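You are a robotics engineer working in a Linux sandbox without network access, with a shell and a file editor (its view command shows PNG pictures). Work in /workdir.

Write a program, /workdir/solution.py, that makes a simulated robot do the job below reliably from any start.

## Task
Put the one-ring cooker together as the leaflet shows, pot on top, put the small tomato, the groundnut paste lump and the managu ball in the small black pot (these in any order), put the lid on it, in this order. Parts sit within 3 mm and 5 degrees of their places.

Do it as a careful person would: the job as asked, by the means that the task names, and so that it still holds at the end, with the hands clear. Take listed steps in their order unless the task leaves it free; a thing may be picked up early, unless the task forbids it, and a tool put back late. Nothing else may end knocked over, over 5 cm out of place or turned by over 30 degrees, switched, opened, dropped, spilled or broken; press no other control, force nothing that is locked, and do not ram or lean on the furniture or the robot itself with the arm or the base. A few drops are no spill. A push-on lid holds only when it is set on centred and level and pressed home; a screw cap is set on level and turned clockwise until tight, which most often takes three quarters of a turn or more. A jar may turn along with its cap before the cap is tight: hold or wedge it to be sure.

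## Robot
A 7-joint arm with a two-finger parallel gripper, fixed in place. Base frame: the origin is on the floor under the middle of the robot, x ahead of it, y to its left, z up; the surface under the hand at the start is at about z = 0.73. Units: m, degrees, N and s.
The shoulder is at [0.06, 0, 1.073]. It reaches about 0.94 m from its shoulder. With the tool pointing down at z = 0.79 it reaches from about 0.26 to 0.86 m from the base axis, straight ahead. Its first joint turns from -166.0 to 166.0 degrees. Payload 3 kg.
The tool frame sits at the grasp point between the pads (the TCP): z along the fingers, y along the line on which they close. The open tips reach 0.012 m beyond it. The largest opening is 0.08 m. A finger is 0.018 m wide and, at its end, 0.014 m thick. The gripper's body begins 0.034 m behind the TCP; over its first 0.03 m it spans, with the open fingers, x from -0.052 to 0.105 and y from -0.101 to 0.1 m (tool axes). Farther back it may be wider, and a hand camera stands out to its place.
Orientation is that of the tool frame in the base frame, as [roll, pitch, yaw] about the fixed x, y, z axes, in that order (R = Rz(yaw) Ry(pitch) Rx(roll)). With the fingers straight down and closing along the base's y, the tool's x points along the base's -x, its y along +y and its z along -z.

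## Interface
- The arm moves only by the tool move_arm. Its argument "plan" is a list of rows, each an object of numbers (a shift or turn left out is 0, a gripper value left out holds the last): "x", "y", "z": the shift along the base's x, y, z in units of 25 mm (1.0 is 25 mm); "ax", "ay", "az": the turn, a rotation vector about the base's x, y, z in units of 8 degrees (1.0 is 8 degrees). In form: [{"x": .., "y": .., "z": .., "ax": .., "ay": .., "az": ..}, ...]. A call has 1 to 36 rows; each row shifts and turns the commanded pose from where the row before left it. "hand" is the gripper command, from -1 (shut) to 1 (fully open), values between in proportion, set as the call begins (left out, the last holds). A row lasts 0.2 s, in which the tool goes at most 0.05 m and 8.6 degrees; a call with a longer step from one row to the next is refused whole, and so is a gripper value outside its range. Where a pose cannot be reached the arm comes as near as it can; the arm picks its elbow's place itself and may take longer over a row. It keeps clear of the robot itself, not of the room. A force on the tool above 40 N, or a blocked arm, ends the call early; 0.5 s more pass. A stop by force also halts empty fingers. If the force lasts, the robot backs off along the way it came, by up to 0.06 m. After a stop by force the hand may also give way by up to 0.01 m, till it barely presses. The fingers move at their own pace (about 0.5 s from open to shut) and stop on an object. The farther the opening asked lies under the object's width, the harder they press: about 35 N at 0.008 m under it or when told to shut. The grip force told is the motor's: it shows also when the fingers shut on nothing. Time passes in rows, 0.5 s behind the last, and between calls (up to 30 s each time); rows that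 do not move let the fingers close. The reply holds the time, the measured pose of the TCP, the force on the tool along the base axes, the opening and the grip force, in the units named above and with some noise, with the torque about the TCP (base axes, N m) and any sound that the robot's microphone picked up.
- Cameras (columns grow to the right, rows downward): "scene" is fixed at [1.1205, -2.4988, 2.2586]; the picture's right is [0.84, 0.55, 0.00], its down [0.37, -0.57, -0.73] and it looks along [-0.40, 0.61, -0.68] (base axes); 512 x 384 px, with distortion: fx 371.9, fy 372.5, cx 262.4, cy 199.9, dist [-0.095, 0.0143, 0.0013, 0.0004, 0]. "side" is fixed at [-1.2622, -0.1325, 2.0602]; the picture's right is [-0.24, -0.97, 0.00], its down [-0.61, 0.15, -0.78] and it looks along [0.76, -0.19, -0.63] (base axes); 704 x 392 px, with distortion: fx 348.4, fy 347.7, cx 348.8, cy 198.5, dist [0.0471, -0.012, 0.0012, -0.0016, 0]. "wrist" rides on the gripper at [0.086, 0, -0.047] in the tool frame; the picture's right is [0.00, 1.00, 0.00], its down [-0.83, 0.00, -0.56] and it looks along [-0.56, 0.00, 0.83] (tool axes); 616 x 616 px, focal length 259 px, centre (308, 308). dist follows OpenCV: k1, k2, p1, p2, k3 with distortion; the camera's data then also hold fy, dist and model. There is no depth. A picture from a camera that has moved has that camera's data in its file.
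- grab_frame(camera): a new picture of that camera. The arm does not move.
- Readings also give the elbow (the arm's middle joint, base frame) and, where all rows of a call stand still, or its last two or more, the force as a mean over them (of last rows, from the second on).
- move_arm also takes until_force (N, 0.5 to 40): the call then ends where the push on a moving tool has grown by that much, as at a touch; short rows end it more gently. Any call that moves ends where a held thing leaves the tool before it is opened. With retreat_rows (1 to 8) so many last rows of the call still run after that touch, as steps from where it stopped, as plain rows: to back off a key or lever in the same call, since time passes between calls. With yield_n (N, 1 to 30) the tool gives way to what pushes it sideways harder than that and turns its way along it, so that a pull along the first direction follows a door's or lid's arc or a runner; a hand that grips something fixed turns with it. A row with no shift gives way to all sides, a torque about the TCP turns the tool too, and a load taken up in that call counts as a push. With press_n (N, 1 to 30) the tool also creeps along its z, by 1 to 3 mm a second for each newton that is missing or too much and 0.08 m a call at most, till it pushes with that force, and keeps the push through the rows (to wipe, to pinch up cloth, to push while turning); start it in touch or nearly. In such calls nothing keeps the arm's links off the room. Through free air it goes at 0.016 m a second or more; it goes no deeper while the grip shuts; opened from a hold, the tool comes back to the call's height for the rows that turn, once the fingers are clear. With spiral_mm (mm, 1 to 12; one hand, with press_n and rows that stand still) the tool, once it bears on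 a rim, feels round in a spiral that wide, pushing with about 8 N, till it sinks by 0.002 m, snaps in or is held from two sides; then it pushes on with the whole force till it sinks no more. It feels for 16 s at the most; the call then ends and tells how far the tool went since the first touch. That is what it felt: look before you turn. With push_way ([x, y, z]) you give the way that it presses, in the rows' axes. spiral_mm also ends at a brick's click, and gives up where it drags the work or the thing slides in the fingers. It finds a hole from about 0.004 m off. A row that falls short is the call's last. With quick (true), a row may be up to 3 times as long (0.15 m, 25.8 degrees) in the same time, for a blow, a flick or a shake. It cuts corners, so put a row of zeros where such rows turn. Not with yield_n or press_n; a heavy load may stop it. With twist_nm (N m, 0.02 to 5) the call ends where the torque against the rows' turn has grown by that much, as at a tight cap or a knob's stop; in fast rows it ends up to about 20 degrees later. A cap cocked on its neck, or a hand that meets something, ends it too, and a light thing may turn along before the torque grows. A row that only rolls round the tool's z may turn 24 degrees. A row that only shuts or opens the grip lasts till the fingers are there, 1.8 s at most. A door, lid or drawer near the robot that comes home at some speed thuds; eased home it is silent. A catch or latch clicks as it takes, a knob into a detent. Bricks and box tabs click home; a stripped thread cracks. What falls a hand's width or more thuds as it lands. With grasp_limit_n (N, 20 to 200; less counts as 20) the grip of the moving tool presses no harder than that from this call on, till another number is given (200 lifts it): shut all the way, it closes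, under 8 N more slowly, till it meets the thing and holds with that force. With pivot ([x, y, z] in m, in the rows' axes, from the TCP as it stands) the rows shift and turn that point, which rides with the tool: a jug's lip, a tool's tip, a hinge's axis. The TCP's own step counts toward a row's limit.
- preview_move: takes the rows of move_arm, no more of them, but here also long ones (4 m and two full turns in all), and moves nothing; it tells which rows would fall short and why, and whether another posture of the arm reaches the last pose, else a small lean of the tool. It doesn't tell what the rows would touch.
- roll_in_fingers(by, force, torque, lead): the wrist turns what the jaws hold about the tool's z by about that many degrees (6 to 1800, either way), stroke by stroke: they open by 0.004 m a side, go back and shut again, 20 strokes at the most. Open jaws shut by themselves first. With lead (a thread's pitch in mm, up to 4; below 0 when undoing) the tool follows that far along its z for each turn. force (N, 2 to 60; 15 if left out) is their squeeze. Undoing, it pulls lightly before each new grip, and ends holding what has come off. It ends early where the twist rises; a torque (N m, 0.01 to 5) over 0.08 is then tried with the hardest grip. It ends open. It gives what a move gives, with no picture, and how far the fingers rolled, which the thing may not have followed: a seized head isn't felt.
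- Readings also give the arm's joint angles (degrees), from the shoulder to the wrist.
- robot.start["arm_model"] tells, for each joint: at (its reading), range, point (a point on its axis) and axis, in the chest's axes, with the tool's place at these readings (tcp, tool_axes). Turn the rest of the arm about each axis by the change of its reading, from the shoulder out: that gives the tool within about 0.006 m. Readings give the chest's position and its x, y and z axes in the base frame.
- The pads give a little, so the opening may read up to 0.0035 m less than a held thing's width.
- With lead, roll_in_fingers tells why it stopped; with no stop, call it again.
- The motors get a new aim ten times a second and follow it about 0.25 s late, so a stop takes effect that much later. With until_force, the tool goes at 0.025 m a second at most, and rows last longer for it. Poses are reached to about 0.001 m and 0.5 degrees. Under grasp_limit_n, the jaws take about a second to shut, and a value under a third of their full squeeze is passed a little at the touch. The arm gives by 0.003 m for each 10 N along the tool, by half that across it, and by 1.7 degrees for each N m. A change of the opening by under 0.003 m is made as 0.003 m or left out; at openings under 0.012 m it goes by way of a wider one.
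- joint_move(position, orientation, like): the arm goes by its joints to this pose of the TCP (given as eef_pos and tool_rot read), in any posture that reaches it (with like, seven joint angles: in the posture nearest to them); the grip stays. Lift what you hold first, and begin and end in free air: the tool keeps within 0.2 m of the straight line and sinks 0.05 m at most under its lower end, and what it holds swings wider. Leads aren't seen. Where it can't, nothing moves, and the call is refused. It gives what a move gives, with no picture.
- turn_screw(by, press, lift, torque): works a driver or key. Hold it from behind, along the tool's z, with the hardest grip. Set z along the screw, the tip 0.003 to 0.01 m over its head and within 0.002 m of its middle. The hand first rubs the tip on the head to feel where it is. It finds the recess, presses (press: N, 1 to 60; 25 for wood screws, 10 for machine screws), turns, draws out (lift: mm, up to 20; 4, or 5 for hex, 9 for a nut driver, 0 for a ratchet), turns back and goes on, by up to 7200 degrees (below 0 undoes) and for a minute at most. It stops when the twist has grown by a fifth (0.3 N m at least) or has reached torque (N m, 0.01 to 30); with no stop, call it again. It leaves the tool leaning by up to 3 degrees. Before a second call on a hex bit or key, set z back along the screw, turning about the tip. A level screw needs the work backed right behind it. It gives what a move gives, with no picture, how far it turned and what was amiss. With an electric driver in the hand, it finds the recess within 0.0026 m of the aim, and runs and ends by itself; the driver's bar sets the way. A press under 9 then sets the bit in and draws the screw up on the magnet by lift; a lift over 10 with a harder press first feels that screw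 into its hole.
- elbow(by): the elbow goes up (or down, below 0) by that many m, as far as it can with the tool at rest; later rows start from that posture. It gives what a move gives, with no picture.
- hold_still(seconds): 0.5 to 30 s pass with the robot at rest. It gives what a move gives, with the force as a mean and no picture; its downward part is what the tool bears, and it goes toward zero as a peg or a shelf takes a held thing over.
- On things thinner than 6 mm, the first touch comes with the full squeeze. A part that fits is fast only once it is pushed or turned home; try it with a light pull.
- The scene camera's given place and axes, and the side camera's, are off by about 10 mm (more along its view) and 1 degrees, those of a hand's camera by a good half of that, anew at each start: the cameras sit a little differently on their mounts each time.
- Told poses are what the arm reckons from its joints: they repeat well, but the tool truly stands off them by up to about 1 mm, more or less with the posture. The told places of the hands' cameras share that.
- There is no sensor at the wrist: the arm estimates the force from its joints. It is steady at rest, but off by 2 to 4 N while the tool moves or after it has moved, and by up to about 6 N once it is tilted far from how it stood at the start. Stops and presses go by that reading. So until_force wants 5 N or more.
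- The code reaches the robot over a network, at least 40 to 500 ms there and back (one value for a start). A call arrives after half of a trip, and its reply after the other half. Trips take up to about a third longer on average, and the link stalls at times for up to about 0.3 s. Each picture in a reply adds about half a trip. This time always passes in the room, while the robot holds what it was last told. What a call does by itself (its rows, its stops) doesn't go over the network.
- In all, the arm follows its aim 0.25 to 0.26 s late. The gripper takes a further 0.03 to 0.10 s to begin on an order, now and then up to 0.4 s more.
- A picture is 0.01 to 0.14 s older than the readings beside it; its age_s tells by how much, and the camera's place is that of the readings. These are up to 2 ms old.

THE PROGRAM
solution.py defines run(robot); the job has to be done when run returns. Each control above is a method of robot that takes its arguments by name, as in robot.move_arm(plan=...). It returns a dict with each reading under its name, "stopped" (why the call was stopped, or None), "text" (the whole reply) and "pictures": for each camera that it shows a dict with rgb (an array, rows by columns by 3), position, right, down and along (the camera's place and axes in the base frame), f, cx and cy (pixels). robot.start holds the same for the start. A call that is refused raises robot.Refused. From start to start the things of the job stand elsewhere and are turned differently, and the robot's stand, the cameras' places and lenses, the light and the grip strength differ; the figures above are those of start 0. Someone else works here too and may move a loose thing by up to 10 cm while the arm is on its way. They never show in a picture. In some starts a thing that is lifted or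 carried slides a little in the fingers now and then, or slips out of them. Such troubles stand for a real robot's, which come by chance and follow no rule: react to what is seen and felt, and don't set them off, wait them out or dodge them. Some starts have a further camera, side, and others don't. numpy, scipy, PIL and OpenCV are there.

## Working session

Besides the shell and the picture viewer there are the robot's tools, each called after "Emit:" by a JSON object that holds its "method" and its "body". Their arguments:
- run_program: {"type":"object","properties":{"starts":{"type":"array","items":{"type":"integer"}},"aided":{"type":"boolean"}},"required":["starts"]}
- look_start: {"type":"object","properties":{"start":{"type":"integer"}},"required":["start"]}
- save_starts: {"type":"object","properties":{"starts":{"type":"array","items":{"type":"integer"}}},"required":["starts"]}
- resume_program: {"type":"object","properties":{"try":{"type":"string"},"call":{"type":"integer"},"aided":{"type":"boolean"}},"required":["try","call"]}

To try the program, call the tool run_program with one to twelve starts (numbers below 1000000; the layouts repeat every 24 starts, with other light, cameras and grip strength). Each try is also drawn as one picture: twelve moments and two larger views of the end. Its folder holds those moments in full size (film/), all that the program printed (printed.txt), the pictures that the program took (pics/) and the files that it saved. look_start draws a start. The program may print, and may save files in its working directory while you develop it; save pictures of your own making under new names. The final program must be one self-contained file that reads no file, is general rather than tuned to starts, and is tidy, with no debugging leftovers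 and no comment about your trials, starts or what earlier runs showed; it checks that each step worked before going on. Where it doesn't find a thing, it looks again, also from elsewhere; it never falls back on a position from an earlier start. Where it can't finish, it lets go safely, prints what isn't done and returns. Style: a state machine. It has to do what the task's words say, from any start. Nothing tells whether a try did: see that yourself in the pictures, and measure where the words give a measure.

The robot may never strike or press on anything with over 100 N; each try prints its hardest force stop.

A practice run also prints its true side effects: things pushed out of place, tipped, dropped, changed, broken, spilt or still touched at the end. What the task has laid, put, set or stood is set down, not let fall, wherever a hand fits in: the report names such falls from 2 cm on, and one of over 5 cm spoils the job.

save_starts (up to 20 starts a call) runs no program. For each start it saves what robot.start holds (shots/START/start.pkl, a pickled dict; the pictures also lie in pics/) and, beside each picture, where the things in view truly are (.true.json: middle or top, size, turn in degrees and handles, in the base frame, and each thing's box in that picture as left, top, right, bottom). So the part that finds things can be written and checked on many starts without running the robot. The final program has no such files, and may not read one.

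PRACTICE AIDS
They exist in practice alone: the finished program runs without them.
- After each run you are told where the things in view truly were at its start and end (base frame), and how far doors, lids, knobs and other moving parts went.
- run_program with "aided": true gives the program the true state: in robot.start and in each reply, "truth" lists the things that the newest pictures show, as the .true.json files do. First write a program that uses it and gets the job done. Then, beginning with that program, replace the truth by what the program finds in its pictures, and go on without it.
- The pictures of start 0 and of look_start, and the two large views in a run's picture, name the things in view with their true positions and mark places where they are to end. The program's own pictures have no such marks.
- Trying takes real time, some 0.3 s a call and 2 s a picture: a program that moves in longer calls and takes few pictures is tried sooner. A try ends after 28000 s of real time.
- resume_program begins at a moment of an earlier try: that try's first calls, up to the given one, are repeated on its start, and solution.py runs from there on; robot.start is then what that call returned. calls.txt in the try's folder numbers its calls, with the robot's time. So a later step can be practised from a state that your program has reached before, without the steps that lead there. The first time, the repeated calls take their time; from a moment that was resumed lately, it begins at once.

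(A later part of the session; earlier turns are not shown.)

```bash
cd /workdir && cp -r src src_v10 && wc -l src/*.py && cat src/f_job.py
```

```text
  128 src/a_geometry.py
  141 src/b_models.py
  361 src/c_vision.py
  379 src/d_plan.py
  105 src/e_arm.py
  670 src/f_job.py
 1784 total

# ------------------------------------------------------------------ the job

class State(Enum):
    FIND_COOKER = auto()
    SURVEY = auto()
    CHOOSE = auto()
    SEARCH = auto()
    APPROACH = auto()
    INSPECT = auto()
    NUDGE = auto()
    BORROW = auto()
    GRASP = auto()
    CARRY = auto()
    LINE_UP = auto()
    RAKE = auto()
    SET_DOWN = auto()
    TURN_OVER = auto()
    VERIFY = auto()
    RECOVER = auto()
    LOSS = auto()
    FINISH = auto()
    END = auto()


HIGH = TABLE + 0.39
HOVER = 0.05
BARE = ('table', 'leaf')
ALONG = np.linspace(0.2, 1, 5)
TIGHT = 5.0
JAW_STEP = 0.00094
VISITS = {State.FIND_COOKER: 2, State.SEARCH: 8, State.APPROACH: 16, State.NUDGE: 4, State.BORROW: 3,
          State.CARRY: 12, State.VERIFY: 5}


class Job:
    """The state machine. Each state is a method of the same name that returns the next state."""

    def __init__(self, robot):
        self.arm, self.lens = Arm(robot), Lens()
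        self.ways = ways_to_hold()
        self.poses, self.clutter = {}, None
        self.done, self.visits = [], Counter()
        self.kind = None    # the thing being worked on
        self.way = None     # how it is to be held
        self.grip = None    # its pose in the tool frame while it is held
        self.origin = None  # the hand's pose where it was taken
        self.goal = None    # the hand's pose where it is to be let go
        self.errand = None  # what the pan support is borrowed for
        self.failed = []    # poses of the hand that the arm did not get to

    def run(self):
        state = State.FIND_COOKER
        while state is not State.END:
            self.visits[state, self.kind] += 1
            if self.visits[state, self.kind] > VISITS.get(state, np.inf):
                state = State.FINISH
            try:
                state = getattr(self, state.name.lower())()
            except self.arm.robot.Refused as refusal:
                print(f'Refused: {refusal}')
                state = State.END if state is State.FINISH else State.FINISH
        missing = [kind.name for kind in JOB if kind not in self.done]
        print('Not in place: ' + ', '.join(missing) if missing else 'The cooker is built, the pot is filled and covered.')

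    # -------------------------------------------------------------- states

    def find_cooker(self):
        self.arm.go(self.arm.tool.raised(max(0, HIGH - self.arm.tool.p[2])), hand=1.0)
        views = []
        for heading in (np.clip(azimuth(self.arm.tool.p), -60, 60), 0, -45, -80, 45, 80):
            if not self.arm.go(hand_pose(polar(heading, 0.45, HIGH), heading)):
                break
            views.append(self.arm.picture(self.lens))
            self.lens.table = table_colour(views)
            if self.lens.table is None:
                continue
            for likeness, pose in spot(views[-1:], COOKER, polar(heading, 0.6, TABLE), 0.5, TABLE, BARE):
                facing_away = level(pose.p, azimuth(pose.p) + wrap(pose.yaw - azimuth(pose.p), 90))
                poses = fit(views[-1:], {COOKER: facing_away}, {COOKER: Leeway((0.02, 0.02, 0.01), (1e-3, 1e-3, 5))}, 0.015)
                if likeness > 0.25 and agreement(views[-1:], COOKER, poses)[0] > 0.75:
                    self.poses = {COOKER: level([*poses[COOKER].p[:2], TABLE], poses[COOKER].yaw)}
                    return State.SURVEY
        return State.FIND_COOKER

    def survey(self):
        """Looks over the table, calibrates the camera on the cooker and finds everything else."""
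        views = self.overview()
        cooker = self.poses[COOKER].p
        for spin in (100, -80):
            if self.arm.go(looking_at(cooker + DECK * UP, 0.25, azimuth(cooker) + spin)):
                views.append(self.arm.picture(self.lens))
        if len(views) < 5:
            return State.FINISH
        self.lens.table = table_colour(views)
        self.poses = fit(views, self.poses, {COOKER: resting(COOKER)}, 0.015, calibrate=True)
        if agreement(views, COOKER, self.poses)[0] < 0.7:
            self.lens.mount = Pose(np.zeros(3))
            return State.FIND_COOKER
        self.lens.calibrated = True
        for view in views:
            view.mask_hand()
        for kind in JOB:
            self.locate(views[:6], kind, self.workplace(), 0.55, anywhere=False)
        rigid = {kind: resting(kind) for kind in self.poses if kind not in FOODS}
        self.poses = fit(views, self.poses, rigid, 0.002, calibrate=True)
        self.clutter = Clutter(self.workplace())
        for view in views:
            self.clutter.carve(view, self.poses)
        self.clutter.forget(self.poses)
        self.clutter.lean_leaflet(self.poses[COOKER])
        return State.CHOOSE

    def choose(self):
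        self.kind, self.failed = next((kind for kind in JOB if kind not in self.done), None), []
        if self.kind is None:
            return State.FINISH
        return State.APPROACH if self.kind in self.poses else State.SEARCH

    def search(self):
        """Looks for the thing round the place where it was last, in the pot, and then all over the table."""
        last = self.poses.pop(self.kind, None)
        if last is not None:
            ground = np.array([*last.p[:2], TABLE + 0.03])
            if self.locate_either_side(self.look_round(ground, 0.33, 3), ground, 0.25):
                return State.APPROACH
        if self.kind in FOODS and POT in self.done and self.locate(self.look_into_pot(), self.kind, self.poses[POT].p, 0.06):
            return State.APPROACH
        self.arm.go(self.arm.tool.raised(max(0, HIGH - self.arm.tool.p[2])))
        return State.APPROACH if self.locate_either_side(self.overview(), self.workplace(), 0.6) else State.SEARCH

    def approach(self):
        """Comes down over the thing in two steps, and looks each time whether it is still there."""
        if self.kind in FOODS and in_pot(self.poses[self.kind], self.poses[POT]):
            return State.VERIFY
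        self.way = self.plan()
        if (self.way is None or self.way.drag is not None) and not self.visits[State.INSPECT, self.kind]:
            return State.INSPECT
        if self.way is None:
            return State.BORROW if self.kind in OTHER_SIDE and SUPPORT in self.poses else State.SEARCH
        for height in (0.10, 0.04):
            before = self.poses[self.kind]
            above = (before @ self.way.hand).raised(height)
            if not self.travel(above, hand=grip_command(self.way.opening)):
                self.failed.append(above)
                return State.RECOVER
            if not self.track([self.look()], self.kind):
                return State.SEARCH
            if gap(before.p, self.poses[self.kind].p) > 0.005 or before.angle_to(self.poses[self.kind]) > 6:
                return State.APPROACH
        if not self.has_room(self.poses[self.kind] @ self.way.hand):
            self.failed.append(above)
            return State.APPROACH
        return State.GRASP if self.way.drag is None else State.NUDGE

    def inspect(self):
        """Looks at a tight corner from the left and the right, to learn better what room there is."""
        point = self.poses[self.kind].p
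        radius = min(gap(point, SHOULDER), 0.76)
        for side in (1, -1):
            heading = azimuth(point) + side * np.degrees(0.2 / radius)
            if self.travel(hand_pose(polar(heading, radius, HIGH - 0.06), heading - 80 * side)):
                self.look()
        return State.APPROACH

    def nudge(self):
        """Draws a thing out of a tight corner with the shut fingertips on its top."""
        pose = self.poses[self.kind]
        hand = pose @ self.way.hand
        if not self.touch_down(hand, 0.01):
            self.failed.append(hand)
            return State.RECOVER
        start = self.arm.tool
        self.arm.drag(self.way.drag, 7)
        self.poses[self.kind] = pose.moved((self.arm.tool.p - start.p) * [1, 1, 0])
        self.arm.go(self.arm.tool.raised(0.05), pace=0.015)
        return State.APPROACH

    def borrow(self):
        """Sends for the pan support as a rake, where a disc lies beyond the fingers' reach."""
        terrain, options = self.terrain(self.kind, SUPPORT), []
        for after, drag in self.drags(self.terrain(self.kind))[:8]:
            errand = Errand(self.kind, drag, self.poses[SUPPORT])
            options += [(after + way.cost + cost, errand) for way in self.ways[SUPPORT][:12]
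                        for cost, _ in errand.landings(way.hand, self.poses, terrain)]
        cost, errand = min(options, key=lambda option: option[0], default=(np.inf, None))
        if cost == np.inf:
            return State.SEARCH
        self.kind, self.errand, self.failed = SUPPORT, errand, []
        return State.APPROACH

    def grasp(self):
        hand = self.poses[self.kind] @ self.way.hand
        if not (self.straddle(hand) and (self.take_gently(hand) if self.kind in FOODS else self.take_firmly())):
            self.failed.append(hand)
            self.arm.set_opening(self.way.opening)
            return State.RECOVER
        self.grip, self.origin = self.way.grip, hand
        return State.CARRY

    def carry(self):
        if not self.arm.go(self.arm.tool.raised(0.02), pace=0.005):
            return State.RECOVER
        cost, landing = self.best_landing(self.grip.inverse(), self.terrain(self.kind), self.arm.tool)
        if cost == np.inf:
            return State.FINISH
        if not (self.travel(landing.raised(HOVER), pace=0.025) and self.has_room(landing)):
            self.failed.append(landing)
            return State.RECOVER
        self.goal = landing
        return State.TURN_OVER if self.kind in UPTURNED else State.LINE_UP

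    def line_up(self):
        """Measures the held thing and its place by sight, until the one is over the other."""
        kind = self.kind
        for _ in range(3):
            view = self.look()
            if not self.still_held(view):
                return State.LOSS
            there = self.measure([view], self.landmarks())
            if not there and self.visits[State.LINE_UP, kind] == 1:
                return State.RECOVER
            if kind in FOODS or self.errand:
                self.goal = self.best_landing(self.grip.inverse(), self.terrain(kind), self.arm.tool)[1]
            else:
                self.goal = seat(kind, self.poses, (view.tool @ self.grip).yaw) @ self.grip.inverse()
            if self.goal and self.arm.near(self.goal.raised(HOVER), 0.005, 2):
                break
            if not (self.goal and self.travel(self.goal.raised(HOVER), pace=0.01)):
                return State.RECOVER
        return State.RAKE if self.errand and self.errand.drag is not None else State.SET_DOWN

    def rake(self):
        """Lowers a corner of the pan support behind the disc, draws the disc nearer and eases off it."""
        disc, drag = self.errand.disc, self.errand.drag
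        self.arm.go(self.goal, pace=0.003, until_force=6)
        if not self.arm.near(self.goal, 0.005, 3):
            self.failed.append(self.goal)
            return State.RECOVER
        outward = across(self.poses[disc].p - (self.goal @ self.grip).p, UP)
        self.arm.go(self.goal.moved(drag), pace=0.004, until_force=10)
        self.poses[disc] = self.poses[disc].moved((self.arm.tool.p - self.goal.p + 0.009 * outward) * [1, 1, 0])
        self.errand.drag, self.failed = None, []
        self.arm.go(self.arm.tool.moved(0.018 * outward), pace=0.004, until_force=10)
        return State.CARRY

    def set_down(self):
        """Lowers the held thing until it is in its place, and lets go."""
        if not (self.lower_food() if self.kind in FOODS else self.lower_part()):
            return State.RECOVER
        self.poses[self.kind], self.grip = self.arm.tool @ self.grip, None
        self.arm.set_opening(max(self.arm.opening + 0.007, release_opening(self.kind)))
        self.arm.go(self.arm.tool.raised(0.03), pace=0.005)
        self.arm.go(self.arm.tool.raised(0.06))
        if self.errand:
            self.kind, self.errand = self.errand.disc, None
            return State.APPROACH
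        return State.VERIFY

    def turn_over(self):
        """Puts an upturned disc down; on its rim it is rolled past upright, so that it topples the right way up."""
        if not self.touch_down(self.goal, 0.012):
            self.failed.append(self.goal)
            return State.RECOVER
        disc, ahead = self.arm.tool @ self.grip, across(self.arm.tool.R[:, 0], UP)
        if disc.tilt > 45:
            self.arm.drag((0.016 + 0.0285 * disc.R[2, 2]) * ahead, 15)
        self.poses[self.kind], self.grip = disc, None
        self.arm.set_opening(release_opening(self.kind))
        self.arm.go(self.arm.tool.raised(0.08), pace=0.01)
        if disc.tilt > 45:
            self.sweep(self.arm.tool.p, ahead)
        return State.SEARCH

    def verify(self):
        """Measures where the thing has come to rest; what is not in its place is taken again."""
        kind = self.kind
        if kind in FOODS:
            views = self.look_into_pot()
            self.measure(views, self.landmarks())
            for each in [other for other in FOODS if other in self.done] + [kind]:
                inside = self.locate(views, each, self.poses[POT].p, 0.06) and in_pot(self.poses[each], self.poses[POT])
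            if not inside:
                return State.SEARCH
            if not self.seated(POT, 0.0028):
                self.done.remove(POT)
        else:
            views = self.look_round(self.poses[kind].p + kind.height / 2 * UP, 0.13 + kind.radius, 2)
            self.measure(views, self.landmarks())
            self.poses[kind] = level([*self.poses[kind].p[:2], seat(kind, self.poses, 0).p[2]], self.poses[kind].yaw)
            if not self.track(views, kind):
                return State.SEARCH
            if not self.seated(kind, 0.0018 if self.visits[State.VERIFY, kind] < 3 else 0.0027):
                return State.APPROACH
        self.done.append(kind)
        return State.CHOOSE

    def recover(self):
        """After a step that failed: backs off, and sees whether the thing is still held and the cooker still there."""
        self.arm.go(self.arm.tool.raised(0.04), pace=0.015)
        if self.grip is None:
            return State.APPROACH
        if not self.still_held(self.look()):
            return State.LOSS
        if self.visits[State.LINE_UP, self.kind] and not self.errand:
            views = self.look_round(self.poses[COOKER].p + DECK * UP, 0.33, 2, pitches=(0,))
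            if agreement(views, COOKER, self.poses)[0] < 0.75:
                self.track(views, COOKER)
        return State.CARRY

    def loss(self):
        """The thing has slipped out of the hand, and is sought from there."""
        self.grip, self.failed = None, []
        self.arm.set_opening(0.08)
< truncated lines 323-408 >
... likeliest first."""
        found = []
        for height, ground, holder in self.rests(kind, anywhere) if views else []:
            for likeness, pose in spot(views, kind, near, within, height, ground):
                if likeness < (0.2 if holder is POT else 0.3 if kind in FOODS else 0.1):
                    continue
                if holder and gap(pose.p, self.poses[holder].p) > holder.radius:
                    continue
                for leeway, trust in [(resting(kind), 1)] + [(askew(kind), 0.8)] * (anywhere and len(views) > 1):
                    poses = fit(views, self.poses | {kind: pose}, {kind: leeway}, 0.006)
                    share = agreement(views, kind, poses)[0]
                    plain = share > enough(kind) or holder is POT  # in the black pot the colour alone tells
                    if plain and not self.lookalike(views, kind, poses[kind]):
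                        found.append((share * trust * np.sqrt(likeness), share, poses[kind]))
        return [option[1:] for option in sorted(found, key=lambda option: -option[0])]

    def lookalike(self, views, kind, pose):
        """Whether what fits a disc's outline is that disc with its other side up, or a burr of the mill."""
        if kind in (CAP, UPTURNED_CAP) and shows_spigot(views, kind, pose) != (kind in UPTURNED):
            return True
        if kind is CROWN and toothless(views, pose):
            return True
        return self.clutter.covers(pose.p) if kind in UPTURNED else kind in OTHER_SIDE and has_bore(views, kind, pose)

    def locate(self, views, kind, near, within, anywhere=True, better_than=0):
        """Finds the thing within a distance of a point. True if it was found."""
        for share, pose in self.sightings(views, kind, near, within, anywhere):
            if share > better_than:
                self.shift(kind, pose)
                if self.clutter:
                    self.clutter.forget({kind: self.poses[kind]})
                return True
        return False

    def locate_either_side(self, views, near, within):
        """Finds the thing being worked on, whichever way up it lies. True if it was found."""
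        sides = [kind for kind in (self.kind, OTHER_SIDE.get(self.kind)) if kind]
        for kind in sorted(sides, key=lambda side: side in UPTURNED):
            if self.locate(views, kind, near, within):
                self.kind = kind
                return True
        return False

    def shift(self, kind, pose):
        """Notes a thing's new pose; what stands on the cooker goes with it."""
        if kind is COOKER:
            pose = level(pose.p, self.poses[COOKER].yaw + wrap(pose.yaw - self.poses[COOKER].yaw, 90))
            for part in self.done:
                self.poses[part] = pose @ self.poses[COOKER].inverse() @ self.poses[part]
        self.poses[kind] = pose

    def track(self, views, kind):
        """Measures a thing that should be about where it was, or else looks close by. True if it was seen."""
        guesses = [(self.poses[kind], resting(kind), 0.006, 0), (self.poses[kind], askew(kind), 0.006, 0.08)]
        share, pose = best_fit(views, self.poses, kind, guesses[:len(views)])
        if paint_share(views, kind, pose) <= 0.2 or kind is CROWN and toothless(views, pose):
            share = 0
        if kind in FOODS and share < 0.7 and paint_share(views, kind, self.poses[kind]) > 0.7:
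            return True  # a food that lies askew fits its outline poorly, but its colour shows that it is there
        if share < 0.75 and self.locate(views, kind, self.poses[kind].p, 0.13, len(views) > 1, better_than=share + 0.1):
            return True
        if share > enough(kind):
            self.shift(kind, pose)
        return share > enough(kind)

    def measure(self, views, kinds):
        """Makes the poses of things that stand still more exact, as far as they show. False if one has gone."""
        there = True
        for kind in kinds:
            leeway = Leeway((0.001, 0.001, 1e-5), (1e-3, 1e-3, 1) if kind.period else NO_TURN)
            poses = fit(views, self.poses, {kind: leeway}, 0.003)
            share, tried = agreement(views, kind, poses)
            if share > enough(kind) and tried > 30:
                old, new = self.poses[kind], poses[kind]
                trust = 0.25 if kind is COOKER and self.done else 1  # only its ring is sharp, and that gets covered
                self.shift(kind, level(old.p + trust * (new.p - old.p), old.yaw + trust * wrap(new.yaw - old.yaw)))
            there &= share > 0.5 or tried < 100
        return there

    def seated(self, kind, tolerance):
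        pose = self.poses[kind]
        place = seat(kind, self.poses, pose.yaw)
        twist = abs(wrap(pose.yaw - place.yaw)) if kind.period else 0
        return gap(pose.p, place.p) < tolerance and abs(pose.p[2] - place.p[2]) < 0.0025 and max(pose.tilt, twist) < 3.5

    def still_held(self, view):
        """Whether the thing is in the hand; if so, its pose there is measured."""
        kind = self.kind
        if kind not in FOODS and self.arm.squeeze < 8:
            self.arm.shut(20)
        if kind not in FOODS and self.arm.opening < 0.5 * HELD_WIDTH[kind]:
            return False
        give = {POT: (2, 0.5, 4), **dict.fromkeys(FOODS, NO_TURN)}.get(kind, (0.3, 0.5, 1))
        steady = Leeway((0.0012, 0.0008, 0.001), give, view.tool)
        slid = Leeway((0.004, 0.001, 0.005), NO_TURN if kind in FOODS else (give[0], 6, 5), view.tool)
        trials = ((0, steady, 0.002, 0), (0, slid, 0.006 + 0.08 * kind.radius, 0.12), (0.01, slid, 0.004, 0.14))
        guesses = [(view.tool @ level([0, 0, out], twist) @ self.grip, *trial)
                   for twist in ((0, -4, 4) if kind is POT else (0,)) for out, *trial in trials]
        share, pose = best_fit([view], self.poses, kind, guesses)
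        if kind in FOODS and min(share, 2.5 * paint_share([view], kind, pose)) < 0.5 and self.arm.steady_squeeze() < 0.3:
            return False
        if share > enough(kind) - 0.15:
            self.poses[kind] = by_its_teeth(view, pose) if kind is CROWN else pose
            self.grip = view.tool.inverse() @ self.poses[kind]
        return True

    # -------------------------------------------------------------- planning and moving

    def terrain(self, *without):
        return Terrain(self.clutter, {kind: pose for kind, pose in self.poses.items() if kind not in without})

    def shunned(self, tool):
        """A cost for poses like those that the arm did not get to."""
        return 4 * sum(gap(tool.p, other.p) < 0.03 and tool.angle_to(other) < 20 for other in self.failed)

    def best_landing(self, hand, terrain, start):
        if self.errand:
            options = self.errand.landings(hand, self.poses, self.terrain(SUPPORT, self.errand.disc))
        else:
            options = landings(self.kind, hand, self.poses, terrain)
        spin = course(start)[3]
        rated = [(cost + self.shunned(tool) + 0.004 * abs(course(tool)[3] - spin), tool)
                 for cost, tool in options if cost < np.inf]
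        return min(rated, key=lambda option: option[0], default=(np.inf, None))

    def rated_ways(self, ways, pose, terrain):
        """The ways to bring the hand to a thing with their costs, the best first."""
        tools = [pose @ way.hand for way in ways]
        costs = [way.cost + terrain.cost(tool, way.opening) + self.shunned(tool) for way, tool in zip(ways, tools)]
        return sorted(zip(costs, ways), key=lambda option: option[0])

    def plan(self):
        """The way to hold the thing that leaves most room, both where it lies and where it is to go."""
        terrain, pose = self.terrain(self.kind), self.poses[self.kind]
        rated = self.rated_ways(self.ways[self.kind], pose, terrain)
        if rated[0][0] > TIGHT and self.kind in (*OTHER_SIDE, LID) and pose.p[2] < TABLE + 0.005:
            way = self.plan_drag(rated[0][0], terrain)
            if way is not None:
                return way
        lowest, best = np.inf, None
        for cost, way in rated[:120 if self.kind in SEATS else 1]:
            if cost >= lowest:
                break
            cost += self.best_landing(way.grip.inverse(), terrain, pose @ way.hand)[0]
            if cost < lowest:
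                lowest, best = cost, way
        return best

    def drags(self, terrain):
        """Shifts of the thing over free table, with the cost of a grasp after each: [(cost, shift)], the best first."""
        kind, pose, middle, found = self.kind, self.poses[self.kind], self.workplace(), []
        for length, heading in product((0.03, 0.06, 0.09), range(0, 360, 15)):
            drag = length * unit(heading)
            free = all(terrain.shortfall(pose(kind.points) + share * drag)[0] < 0 for share in ALONG)
            if free and gap(pose.p + drag, middle) < gap(pose.p, middle) + 0.02:
                cost = self.rated_ways(self.ways[kind][1::6], pose.moved(drag), terrain)[0][0]
                found.append((cost + 15 * length, drag))
        return sorted(found, key=lambda option: option[0])

    def plan_drag(self, present, terrain):
        """A way to draw the thing with the fingertips to where a grasp costs less than at present, or None."""
        pose, options = self.poses[self.kind], []
        ways = self.rated_ways([*presses(self.kind)], pose, terrain)[:40]
        for (after, drag), (cost, way) in product(self.drags(terrain)[:8], ways):
            on_the_way = [terrain.cost((pose @ way.hand).moved(share * drag), 0) for share in ALONG]
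            options.append((after + max(cost, *on_the_way), way, drag))
        cost, way, drag = min(options, key=lambda option: option[0], default=(np.inf, None, None))
        return Grasp(way.hand, 0, cost, drag=drag) if cost < present else None

    def has_room(self, target):
        """Whether the arm, with its elbow as it stands, will keep clear of things at a pose."""
        points = arm_points(target, [swivel(self.arm.tool, self.arm.elbow)])
        return self.terrain(self.kind).shortfall(points)[0] < 0.004

    def load(self):
        """Points under the fingers and what they hold, in the tool frame."""
        held = [] if self.grip is None else [self.grip(underside(self.kind))]
        return np.vstack([finger_points(0.03), finger_points(0.08), *held])

    def travel(self, target, pace=0.04, **options):
        """Goes to a pose: up, across over everything on the way, and down."""
        start, load = self.arm.tool, self.load()
        if gap(start.p, target.p) < 0.006 and start.angle_to(target) < 7:
            return self.arm.go(target, pace=min(pace, 0.02), **options)
        terrain = self.terrain(None if self.grip is None else self.kind)
        height = max(pose.p[2] + terrain.shortfall(np.vstack([arm_points(pose, range(-60, 61, 30)), pose(load)]))[-1]
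                     for pose in between(start, target, np.linspace(0, 1, 40)))
        stops = [pose.raised(max(0, height - pose.p[2])) for pose in (start, target)]
        if not self.arm.go(*stops, pace=pace, **options):
            return False
        self.arm.raise_elbow()
        return height <= target.p[2] or self.arm.go(target, pace=pace)

    def touch_down(self, hand, slack):
        """Lowers the hand till it bears on something. True if that is at most `slack` above the pose."""
        above = hand.raised(0.012)
        if not (self.arm.go(above, pace=0.005, until_force=12) and self.arm.settle(above)):
            return False
        self.arm.go(self.arm.tool.raised(-0.02), pace=0.001, until_force=5)
        return self.arm.stopped and self.arm.tool.p[2] - hand.p[2] < slack

    def sweep(self, point, ahead):
        """Passes the shut fingertips over a place, so that a disc that has stayed on its rim falls ahead."""
        over, terrain = hand_pose([*point[:2], TABLE + 0.057], course(self.arm.tool)[3]), self.terrain(self.kind)
        start, end = over.moved(-0.035 * ahead), over.moved(0.025 * ahead)
        if terrain.cost(start, 0) + terrain.cost(end, 0) < np.inf and self.arm.go(start.raised(0.04), hand=-1.0):
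            self.arm.go(start, end, pace=0.004, until_force=8)
            self.arm.go(self.arm.tool.raised(0.04), hand=1.0)

    def straddle(self, hand):
        """Lowers the open fingers to either side of a thing. True if they got there."""
        return self.arm.go(hand.raised(0.033), hand, pace=0.004, until_force=8) and self.arm.settle(hand)

    def take_firmly(self):
        self.arm.set_opening(HELD_WIDTH[self.kind] + 0.005)
        self.arm.shut(20 if self.kind in UPTURNED else 100)  # a disc has to swivel between the pads as it is turned over
        return abs(self.arm.opening - HELD_WIDTH[self.kind]) < 0.003

    def take_gently(self, hand):
        """Narrows the jaws on a food step by step, each time from a wider opening, until they lift it.

        Jaws that are held up on their way bite too hard, and then the food is let go at once.
        """
        arm = self.arm
        widest, needed, most = FOOD_HOLD[self.kind]
        needed *= 0.85 if self.visits[State.GRASP, self.kind] > 1 else 1
        arm.set_opening(widest)
        width = arm.opening
        for _ in range(14):
            width -= JAW_STEP
            arm.set_opening(width + 7 * JAW_STEP)
            if self.kind is PASTE:
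                arm.set_opening(width)
            else:
                arm.pinch(width)
            if arm.squeeze > most or arm.opening < width - 1.9 * JAW_STEP:
                return False
            if self.kind is PASTE:  # it gives way slowly, and the next step starts from where it has got to
                width = max(arm.opening, width - JAW_STEP)
            if arm.steady_squeeze() > 0.7 * needed:
                arm.go(hand.raised(0.008), pace=0.002)
                if arm.steady_squeeze() > needed:
                    return True
                arm.go(hand, pace=0.002, until_force=8)
        return False

    def lower_part(self):
        """True if the part has come to bear at the height of its seat."""
        slack = 0.0035 if self.visits[State.SET_DOWN, self.kind] < 3 else 0.008
        if self.kind is CAP:  # the fingertips meet the crown just before the cap is home
            slack += 0.002
        return self.touch_down(self.goal, slack) and self.arm.opening > 0.5 * HELD_WIDTH[self.kind]

    def lower_food(self):
        """True if the hand has gone about as deep into the pot as it can."""
        if self.arm.go(self.goal.raised(0.012), pace=0.004, until_force=7):
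            self.arm.go(self.goal.raised(-0.0025), pace=0.0015, until_force=5)
        return self.arm.tool.p[2] - self.goal.p[2] < 0.012


def enough(kind):
    """The share of a thing's outline that has to be seen for it to count as found."""
    return 0.6 if kind in (*OTHER_SIDE, LID) else 0.45


def underside(kind):
    return np.vstack([kind.points, lattice((-1, 1), (-1, 1), 0, 0.25) * kind.radius * 0.7])


def run(robot):
    Job(robot).run()
```

```bash
cd /workdir && sed -n 318,412p src/f_job.py
```

```text
        """Puts back what is still held and takes the hand clear."""
        if self.grip is not None:
            if self.travel(self.origin.raised(0.02), pace=0.025):
                self.arm.go(self.origin.raised(-0.002), pace=0.001, until_force=5)
            else:
                self.arm.go(self.arm.tool.raised(TABLE - self.arm.tool.p[2]), pace=0.002, until_force=5)
            self.grip = None
            self.arm.set_opening(release_opening(self.kind))
        self.arm.go(self.arm.tool.raised(max(0, HIGH - 0.07 - self.arm.tool.p[2])))
        heading = azimuth(self.arm.tool.p)
        self.arm.go(hand_pose(polar(heading, 0.45, HIGH), heading + 45))
        return State.END

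    # -------------------------------------------------------------- looking

    def workplace(self):
        return self.poses[COOKER]([-0.1, 0, 0])

    def landmarks(self):
        """The things by which the held one is put in its place."""
        if self.errand:
            return (self.errand.disc,)
        return (COOKER, POT) if self.kind in FOODS else SEATS[self.kind].parents

    def overview(self):
        """Pictures of the table from the robot's side and from above its far part."""
        heading, radius = azimuth(self.poses[COOKER].p), gap(self.poses[COOKER].p, SHOULDER)
        near = [hand_pose(polar(heading + off, 0.45, HIGH), heading + off) for off in (-33, 0, 33)]
        far = [hand_pose(polar(heading + off, min(radius + 0.04, 0.82), HIGH - 0.06), heading + off + 180, 30)
               for off in (23, 0, -23)]
        return [self.arm.picture(self.lens) for pose in near + far if self.arm.go(pose)]

    def look(self):
        """Takes a picture, and notes from it what is free and whether anything has been moved."""
        view = self.arm.picture(self.lens)
        if self.grip is not None:
            self.poses[self.kind] = self.arm.tool @ self.grip
        for kind in [kind for kind in self.poses if kind not in (COOKER, self.kind, *self.done)]:
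            share, tried = agreement([view], kind, self.poses)
            if tried > 50 and share < 0.2:
                self.locate([view], kind, self.poses[kind].p, 0.13, anywhere=False)
        self.clutter.carve(view, self.poses)
        return view

    def look_round(self, point, distance, count, pitches=(0, 15, 30)):
        """Pictures of a point from so many different sides."""
        terrain, views, spins = self.terrain(None if self.grip is None else self.kind), [], []
        heading = azimuth(point)
        options = [(spin, looking_at(point - nearer * unit(heading), distance + farther, spin, pitch),
                    30 * (farther + nearer) + 0.02 * abs(pitch - pitches[0]))
                   for spin, pitch, farther, nearer
                   in product(heading + np.arange(-90, 181, 15), pitches, (0, 0.05, 0.1), (0, 0.35 * distance))]
        options = [(spin, pose, cost + terrain.cost(pose.raised(-0.02), 0.08)) for spin, pose, cost in options
                   if stretch(pose) < FULL_STRETCH and terrain.shortfall(pose(self.load()))[-1] < 0]
        for _ in range(count):
            now = course(self.arm.tool)[3]
            rated = [(cost + 0.005 * abs(spin - now), spin, pose) for spin, pose, cost in options
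                     if cost < np.inf and all(abs(spin - other) > 70 for other in spins)]
            if rated:
                _, spin, pose = min(rated, key=lambda option: option[0])
                spins.append(spin)
                if self.travel(pose):
                    views.append(self.look())
        return views or [self.look()]

    def look_into_pot(self):
        return self.look_round(self.poses[POT].p + 0.03 * UP, 0.26, 1, pitches=(30, 22))

    def rests(self, kind, anywhere):
        """What the thing may lie on: (height, colours round it, the thing that bounds the place)."""
        rests = [(TABLE + BOARD, ('white', 'table'), None)] if kind in FOODS else []
        if kind not in FOODS or anywhere:
            rests.append((TABLE, BARE, None))
        if anywhere:
            rests.append((TABLE + DECK, ('brown', 'red', 'black', 'table'), COOKER))
            if kind in FOODS and POT in self.poses:
                rests.append((self.poses[POT].p[2] + POT_FLOOR, tuple(set(PAINTS) - {kind.marks[0][0]}), POT))
            if kind in SEATS and all(parent in self.poses for parent in SEATS[kind].parents):
                rests.append((seat(kind, self.poses, 0).p[2], ('brown', 'red', 'black', 'table'), COOKER))
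        return rests

    def sightings(self, views, kind, near, within, anywhere):
        """Where the thing shows within a distance of a point: [(share of its outline, pose)], the likeliest first."""
        found = []
        for height, ground, holder in self.rests(kind, anywhere) if views else []:
            for likeness, pose in spot(views, kind, near, within, height, ground):
                if likeness < (0.2 if holder is POT else 0.3 if kind in FOODS else 0.1):
                    continue
                if holder and gap(pose.p, self.poses[holder].p) > holder.radius:
                    continue
                for leeway, trust in [(resting(kind), 1)] + [(askew(kind), 0.8)] * (anywhere and len(views) > 1):
                    poses = fit(views, self.poses | {kind: pose}, {kind: leeway}, 0.006)
                    share = agreement(views, kind, poses)[0]
                    plain = share > enough(kind) or holder is POT  # in the black pot the colour alone tells
                    if plain and not self.lookalike(views, kind, poses[kind]):
```

```bash
cd /workdir && cat src/a_geometry.py src/b_models.py src/e_arm.py
```

```text
"""Builds the one-ring cooker as its leaflet shows, fills the pot and puts the lid on.

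Things are found in the wrist camera's pictures by their colours, and measured by fitting the
outlines of simple models. A state machine takes them one by one: locate, plan, approach, grasp,
carry, set down, verify. Units: m, N and degrees.
"""
from collections import Counter
from dataclasses import dataclass, field
from enum import Enum, auto
from functools import cached_property
from itertools import product

import cv2
import numpy as np
from scipy.spatial import ConvexHull
from scipy.spatial.transform import Rotation

TABLE = 0.73
SHOULDER = np.array([0.06, 0.0, 1.073])
CAMERA = np.array([0.0858, 0.0, -0.047])
UP = np.array([0.0, 0.0, 1.0])
FINGERS_DOWN = np.diag([-1.0, 1.0, -1.0])


# ------------------------------------------------------------------ geometry

def unit(angle):
    return np.array([np.cos(np.radians(angle)), np.sin(np.radians(angle)), 0.0])


def wrap(angle, period=360.0):
    return (angle + period / 2) % period - period / 2


def turn(vector):
    return Rotation.from_rotvec(vector, degrees=True).as_matrix()


def across(vector, axis):
    """The direction of the part of a vector that is square to an axis."""
    rest = vector - vector @ axis / (axis @ axis) * axis
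    return rest / np.linalg.norm(rest)


def azimuth(point):
    return np.degrees(np.arctan2(point[1] - SHOULDER[1], point[0] - SHOULDER[0]))


def polar(angle, radius, z):
    return np.array([*(SHOULDER + radius * unit(angle))[:2], z])


def gap(a, b):
    return np.linalg.norm(a[:2] - b[:2])


@dataclass
class Pose:
    p: np.ndarray
    R: np.ndarray = field(default_factory=lambda: np.eye(3))

    def __matmul__(self, other):
        return Pose(self(other.p), self.R @ other.R)

    def __call__(self, points):
        return np.asarray(points) @ self.R.T + self.p

    def inverse(self):
        back = np.linalg.inv(self.R)
        return Pose(-back @ self.p, back)

    def moved(self, shift):
        return Pose(self.p + shift, self.R)

    def raised(self, height):
        return self.moved(height * UP)

    def angle_to(self, other):
        return np.degrees(Rotation.from_matrix(other.R @ self.R.T).magnitude())

    @property
    def yaw(self):
        return np.degrees(np.arctan2(self.R[1, 0] - self.R[0, 1], self.R[0, 0] + self.R[1, 1]))

    @property
    def tilt(self):
        return np.degrees(np.arccos(np.clip(self.R[2, 2], -1, 1)))


def level(point, yaw=0.0):
    return Pose(np.array(point, float), turn(yaw * UP))


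def hand_pose(point, spin, pitch=0.0, roll=0.0):
    """The tool spun about the vertical, pitched (camera up) and rolled over one finger."""
    return Pose(np.array(point, float), turn(spin * UP) @ FINGERS_DOWN @ turn([roll, pitch, 0]))


def ring(radius, z, count=48):
    angles = np.arange(count) * 2 * np.pi / count
    return np.c_[radius * np.cos(angles), radius * np.sin(angles), np.full(count, z)]


def lathe(*profile, count=48):
    return np.vstack([ring(radius, z, count) for radius, z in profile])


def box(xs, ys, zs, rounding=0.0):
    corners = np.array(list(product(xs, ys, zs)), float)
    if not rounding:
        return corners
    signs = np.sign(corners - corners.mean(0))
    ways = np.array([w for w in product((0, 0.5, 1), repeat=3) if max(w) == 1])
    ways /= np.linalg.norm(ways, axis=1, keepdims=True)
    return (corners[:, None] + signs[:, None] * rounding * (ways - 1)).reshape(-1, 3)


def ball(width, height):
    """A ball that has sagged a little: its lower half is fuller than its upper."""
    angles = np.radians(np.arange(-75, 76, 15))
    power = np.where(angles < 0, 0.6, 1)
    rise = np.sign(angles) * abs(np.sin(angles)) ** power
    return lathe(*zip(width / 2 * np.cos(angles) ** power, height / 2 * (1 + rise)), count=24)


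def around(count, *clouds):
    return [cloud @ turn(360 / count * k * UP).T for k in range(count) for cloud in clouds]


# ------------------------------------------------------------------ what the things look like

# Colours beside the table's, as log(G/R), log(B/G), log(G): mean and spread.
PAINTS = {
    'table': ((-0.01, 0.01, 0.0), (0.04, 0.04, 0.35)),
    'steel': ((-0.17, 0.22, 0.1), (0.035, 0.045, 0.3)),
    'black': ((-0.12, 0.25, -1.15), (0.08, 0.13, 0.4)),
    'brown': ((-0.54, -0.13, -0.5), (0.08, 0.11, 0.3)),
    'white': ((-0.20, 0.11, 0.3), (0.035, 0.04, 0.3)),
    'red': ((-1.05, -0.23, -0.7), (0.22, 0.15, 0.3)),
    'leaf': ((-0.04, -0.12, -0.6), (0.06, 0.09, 0.25)),
    'tan': ((-0.38, -0.07, 0.08), (0.04, 0.05, 0.25)),
}

# Weights of R, G and B under which the inside of an outline is brighter than its outside.
BLUER, DULLER, DARKER, REDDER = (0, 0, 1), (0, 0, -1), (-1, -1, 0), (1, -1, 0)


def band(inner, outer):
    return lambda x, y: (np.hypot(x, y) >= inner) & (np.hypot(x, y) <= outer)


def frame(inner, outer):
    return lambda x, y: np.abs(np.maximum(abs(x), abs(y)) - (inner + outer) / 2) <= (outer - inner) / 2


def bars(start, end, half_width, both=False):
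    def along_x(x, y):
        return (abs(x) >= start) & (abs(x) <= end) & (abs(y) <= half_width)
    return lambda x, y: along_x(x, y) | (both & along_x(y, x))


@dataclass
class Edge:
    """A convex point cloud whose outline, moved out by `swell`, shows in a picture up to the height `below`."""
    cloud: np.ndarray
    contrast: tuple
    swell: float = 0.0
    below: float = 1.0


def holds(cloud, other):
    middle = (other.min(0) + other.max(0)) / 2
    return bool(np.all((middle > cloud.min(0) - 0.002) & (middle < cloud.max(0) + 0.002)))


class Kind:
    """A thing's model, with its origin in the middle of its foot.

    solids: convex point clouds that make up its body.
    edges: the outlines by which it is measured; it strays from them by about `roughness`.
    marks: (paint, height, region) as seen from above; 'ground' is whatever it rests on.
    period: the turn after which it looks the same; 0 for a round thing.
    """

    def __init__(self, name, solids, edges, marks, period=0, roughness=0.0003):
        self.name, self.solids, self.edges, self.marks = name, solids, edges, marks
        self.period, self.roughness = period, roughness
        self.points = np.vstack(solids)
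        self.height = self.points[:, 2].max()
        self.radius = np.hypot(*self.points[:, :2].T).max()
        self.faces = [np.unique(ConvexHull(s).equations.round(6), axis=0) for s in solids]
        self.apart = [[not (holds(s, e.cloud) or holds(e.cloud, s)) for s in solids] for e in edges]


def food(name, paint, contrast, width, height, roughness):
    marks = [(paint, 0.7 * height, band(0, 0.018)), ('ground', 0.5 * height, band(0.033, 0.042))]
    return Kind(name, [ball(width, height)], [Edge(ball(width, height), contrast)], marks, roughness=roughness)


BOARD, DECK, RING_TOP = 0.008, 0.058, 0.070
POT_RIM, POT_MOUTH, POT_HEIGHT, POT_FLOOR = 0.0773, 0.075, 0.078, 0.004
POT_HANDLE = ([(0.083, -0.0219, 0.066), (0.095, -0.0213, 0.0664)], [(0.103, -0.011, 0.0669), (0.103, 0.011, 0.0669)],
              [(0.095, 0.0213, 0.0664), (0.083, 0.0219, 0.066)])
LEAFLET_SLOPE = 2.2
LID_KNOB = lathe((0.0155, 0.031), (0.0155, 0.039))

COOKER = Kind(
    'cooker',
    solids=[box((-0.105, 0.105), (-0.105, 0.105), (0, DECK)),
            *around(4, box((0.083, 0.097), (-0.097, 0.097), (DECK, 0.064))),
            box((-0.135, -0.105), (-0.02, 0.02), (0.008, 0.048)),
            lathe((0.029, DECK), (0.029, RING_TOP), count=16),
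            box((0.036, 0.044), (-0.004, 0.004), (DECK, 0.079))],
    edges=[Edge(np.vstack([box((-0.105, 0.105), (-0.105, 0.105), (0.008, DECK), rounding=0.009),
                           *around(4, box((0.09, 0.097), (-0.085, 0.085), (0.06, 0.0635)))]), REDDER),
           Edge(ring(0.0292, RING_TOP), BLUER)],
    marks=[('brown', DECK, frame(0.088, 0.102)), ('ground', 0.03, frame(0.125, 0.145))], period=90)
CROWN = Kind(
    'burner crown',
    solids=[lathe((0.02, 0), (0.029, 0.008), (0.029, 0.021), count=16)],
    edges=[Edge(ring(0.0283, 0.021), BLUER), Edge(ring(0.0185, 0.021), DULLER)],
    marks=[('steel', 0.021, band(0, 0.027)), ('ground', 0.015, band(0.034, 0.044))], roughness=0.0009)
CAP = Kind(
    'burner cap',
    solids=[lathe((0.017, 0), (0.028, 0.006), (0.028, 0.015), count=16)],
    edges=[Edge(lathe((0.0278, 0.007), (0.0278, 0.0133)), DARKER)],
    marks=[('black', 0.014, band(0, 0.025)), ('ground', 0.01, band(0.033, 0.043))])
UPTURNED_CROWN = Kind(
    'upturned burner crown',
    solids=[lathe((0.029, 0), (0.029, 0.013), (0.02, 0.021), count=16)],
    edges=[Edge(lathe((0.0283, 0.006), (0.0283, 0.013)), BLUER)],
    marks=[('steel', 0.015, band(0, 0.027)), ('ground', 0.01, band(0.034, 0.044))], roughness=0.0006)
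UPTURNED_CAP = Kind(
    'upturned burner cap',
    solids=[lathe((0.028, 0), (0.028, 0.008), (0.017, 0.015), count=16)],
    edges=[Edge(lathe((0.0278, 0.0015), (0.0278, 0.0078)), DARKER)],
    marks=[('black', 0.008, band(0, 0.025)), ('ground', 0.005, band(0.033, 0.043))])
SUPPORT = Kind(
    'pan support',
    solids=around(4, box((0.079, 0.085), (-0.085, 0.085), (0, 0.006)),
                  box((0.034, 0.085), (-0.003, 0.003), (0.034, 0.046)),
                  box((0.079, 0.085), (-0.003, 0.003), (0.006, 0.034))),
    edges=[Edge(bar, DARKER) for bar in around(4, box((0.0785, 0.0848), (-0.085, 0.085), (0.0003, 0.006), 0.001),
                                               box((0.035, 0.0845), (-0.0025, 0.0025), (0.0345, 0.0455), 0.001))],
    marks=[('black', 0.004, frame(0.079, 0.085)), ('black', 0.042, bars(0.038, 0.08, 0.003, both=True)),
           ('ground', 0.004, frame(0.05, 0.07))], period=90)
POT = Kind(
    'pot',
    solids=[lathe((0.075, 0), (0.079, POT_HEIGHT), count=24),
            *around(2, box((0.078, 0.107), (-0.026, 0.026), (0.06, 0.072)))],
    edges=[Edge(ring(0.0755, 0.0776, 96), DULLER),
           Edge(lathe((0.0716, 0.0005), (0.0746, 0.008), (0.08, POT_HEIGHT)), DARKER, below=0.066),
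           *[Edge(wire, DARKER, swell=0.0042) for wire in around(2, *POT_HANDLE)]],
    marks=[('black', POT_HEIGHT, band(0, 0.072)), ('ground', POT_HEIGHT, band(0.085, 0.097)),
           ('black', 0.068, bars(0.099, 0.107, 0.02))], period=180)
LID = Kind(
    'lid',
    solids=[lathe((0.072, 0), (0.081, 0.007), (0.081, 0.01), (0.016, 0.022), count=24), LID_KNOB[::3]],
    edges=[Edge(ring(0.0812, 0.0088), BLUER), Edge(LID_KNOB, DARKER)],
    marks=[('steel', 0.012, band(0.045, 0.076)), ('black', 0.039, band(0, 0.012)),
           ('ground', 0.009, band(0.086, 0.098))])
TOMATO = food('tomato', 'red', REDDER, 0.049, 0.039, 0.001)
PASTE = food('groundnut paste', 'tan', (1, 0, -1), 0.048, 0.0335, 0.0012)
MANAGU = food('managu ball', 'leaf', (0, 0.6, -1), 0.051, 0.0365, 0.0016)
FOODS = (MANAGU, TOMATO, PASTE)
JOB = (CROWN, CAP, SUPPORT, POT, *FOODS, LID)
UPTURNED = (UPTURNED_CROWN, UPTURNED_CAP)
OTHER_SIDE = {CROWN: UPTURNED_CROWN, UPTURNED_CROWN: CROWN, CAP: UPTURNED_CAP, UPTURNED_CAP: CAP}


# ------------------------------------------------------------------ the arm

class Arm:
    """Moves the robot between poses and keeps its last readings."""

    def __init__(self, robot):
        self.robot, self.bias, self.misfits = robot, np.zeros(3), []
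        self.note(robot.start)
        camera = camera_pose(robot.start['pictures']['wrist'])
        self.mount = Pose(CAMERA, self.tool.R.T @ camera.R)
        self.align(camera)

    def note(self, reply):
        self.told = Pose(np.array(reply['eef_pos']), Rotation.from_euler('xyz', reply['tool_rot'], degrees=True).as_matrix())
        self.tool, self.elbow = Pose(self.told.p + self.bias, self.told.R), np.array(reply['elbow'])
        self.opening, self.squeeze = reply['opening'], reply['finger_force']
        self.stopped = bool(reply['stopped']) or 'leant on' in reply['text']

    def align(self, camera):
        """Fits the camera's place on the hand and the bias of the arm's readings to how the two have disagreed."""
        self.misfits.append(np.c_[self.told.R, np.eye(3, 2), camera.p - self.told(CAMERA)])
        rows, misfit = np.hsplit(np.vstack(self.misfits), [5])
        offsets = np.linalg.solve(rows.T @ rows + 0.03 * np.eye(5), rows.T @ misfit)[:, 0]
        self.mount.p, self.bias = CAMERA + offsets[:3], np.r_[offsets[3:], 0]

    def follow(self, path, **options):
        """Runs through the poses, one to a row, and comes to rest. False if it was stopped."""
        rows = []
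        for before, after in zip([self.tool, *path], path):
            rotation = Rotation.from_matrix(after.R @ before.R.T).as_rotvec(degrees=True)
            values = [*(after.p - before.p) / 0.025, *rotation / 8]
            rows.append(dict(zip(('x', 'y', 'z', 'ax', 'ay', 'az'), map(float, values))))
        rows += [{}, {}]
        for first in range(0, len(rows), 36):
            self.note(self.robot.move_arm(plan=rows[first:first + 36], **options))
            if self.stopped:
                return False
        return True

    def go(self, *targets, pace=0.04, **options):
        """Goes through the targets, at most `pace` metres to a row. True if it arrived."""
        path = []
        for start, end in zip([self.tool, *targets], targets):
            a, b = course(start), course(end)
            length = np.linalg.norm((b - a)[:3] * [np.radians(max(a[1], b[1])), 1, 1])
            turning = abs(b[3] - a[3]) + np.linalg.norm((b - a)[4:])
            steps = np.ones(int(max(length / pace, turning / 7.5)) + 1)
            if len(steps) > 1 and pace > 0.005:
                steps = np.r_[0.5, steps[1:], 0.5]
            path += between(start, end, np.cumsum(steps) / steps.sum())
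        return self.follow(path, **options) and self.near(targets[-1], 0.004, 2.5)

    def near(self, target, distance, angle):
        return np.linalg.norm(self.tool.p - target.p) < distance and self.tool.angle_to(target) < angle

    def settle(self, target):
        """Takes out what is left of the way to a pose; the joints stick, so whole corrections overshoot."""
        for _ in range(4):
            if self.near(target, 0.0007, 0.6) or not self.near(target, 0.01, 5):
                break
            if not self.follow(between(self.tool, target, [0.7])):
                return False
        return self.near(target, 0.002, 1.5)

    def raise_elbow(self):
        """Brings the elbow back to the top of its circle, for which the moves are planned."""
        if abs(swivel(self.tool, self.elbow)) > 12:
            self.note(self.robot.elbow(by=0.2))

    def set_opening(self, width):
        self.note(self.robot.move_arm(plan=[{}] * 3, hand=grip_command(width)))

    def pinch(self, width):
        """Closes to a width by the jaws' least stroke. Less is asked, so that a firm thing does not hold them up."""
        self.set_opening(width + 0.003)
        self.set_opening(self.opening - 0.0022)

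    def shut(self, force):
        for _ in range(3):  # a stop by force halts the fingers
            self.note(self.robot.move_arm(plan=[{}] * 8, hand=-1.0, grasp_limit_n=force))
            if not self.stopped:
                break

    def drag(self, shift, force):
        """Moves sideways while bearing down with a force."""
        press = {'press_n': force, 'push_way': [0, 0, -1]}
        if self.follow([self.tool] * 2, **press):
            self.go(self.tool.moved(shift), pace=0.0025, until_force=20, **press)

    def steady_squeeze(self):
        """The grip force as a mean of several readings."""
        return np.mean([self.squeeze, *(self.robot.hold_still(seconds=0.5)['finger_force'] for _ in range(3))])

    def picture(self, lens):
        picture = self.robot.grab_frame(camera='wrist')['pictures']['wrist']
        if not lens.calibrated:
            self.align(camera_pose(picture))
        self.tool = camera_pose(picture) @ self.mount.inverse()
        return View(picture, self.tool, self.opening, lens)


def grip_command(width):
    return float(np.clip(width / 0.04 - 1, -1, 1))
```

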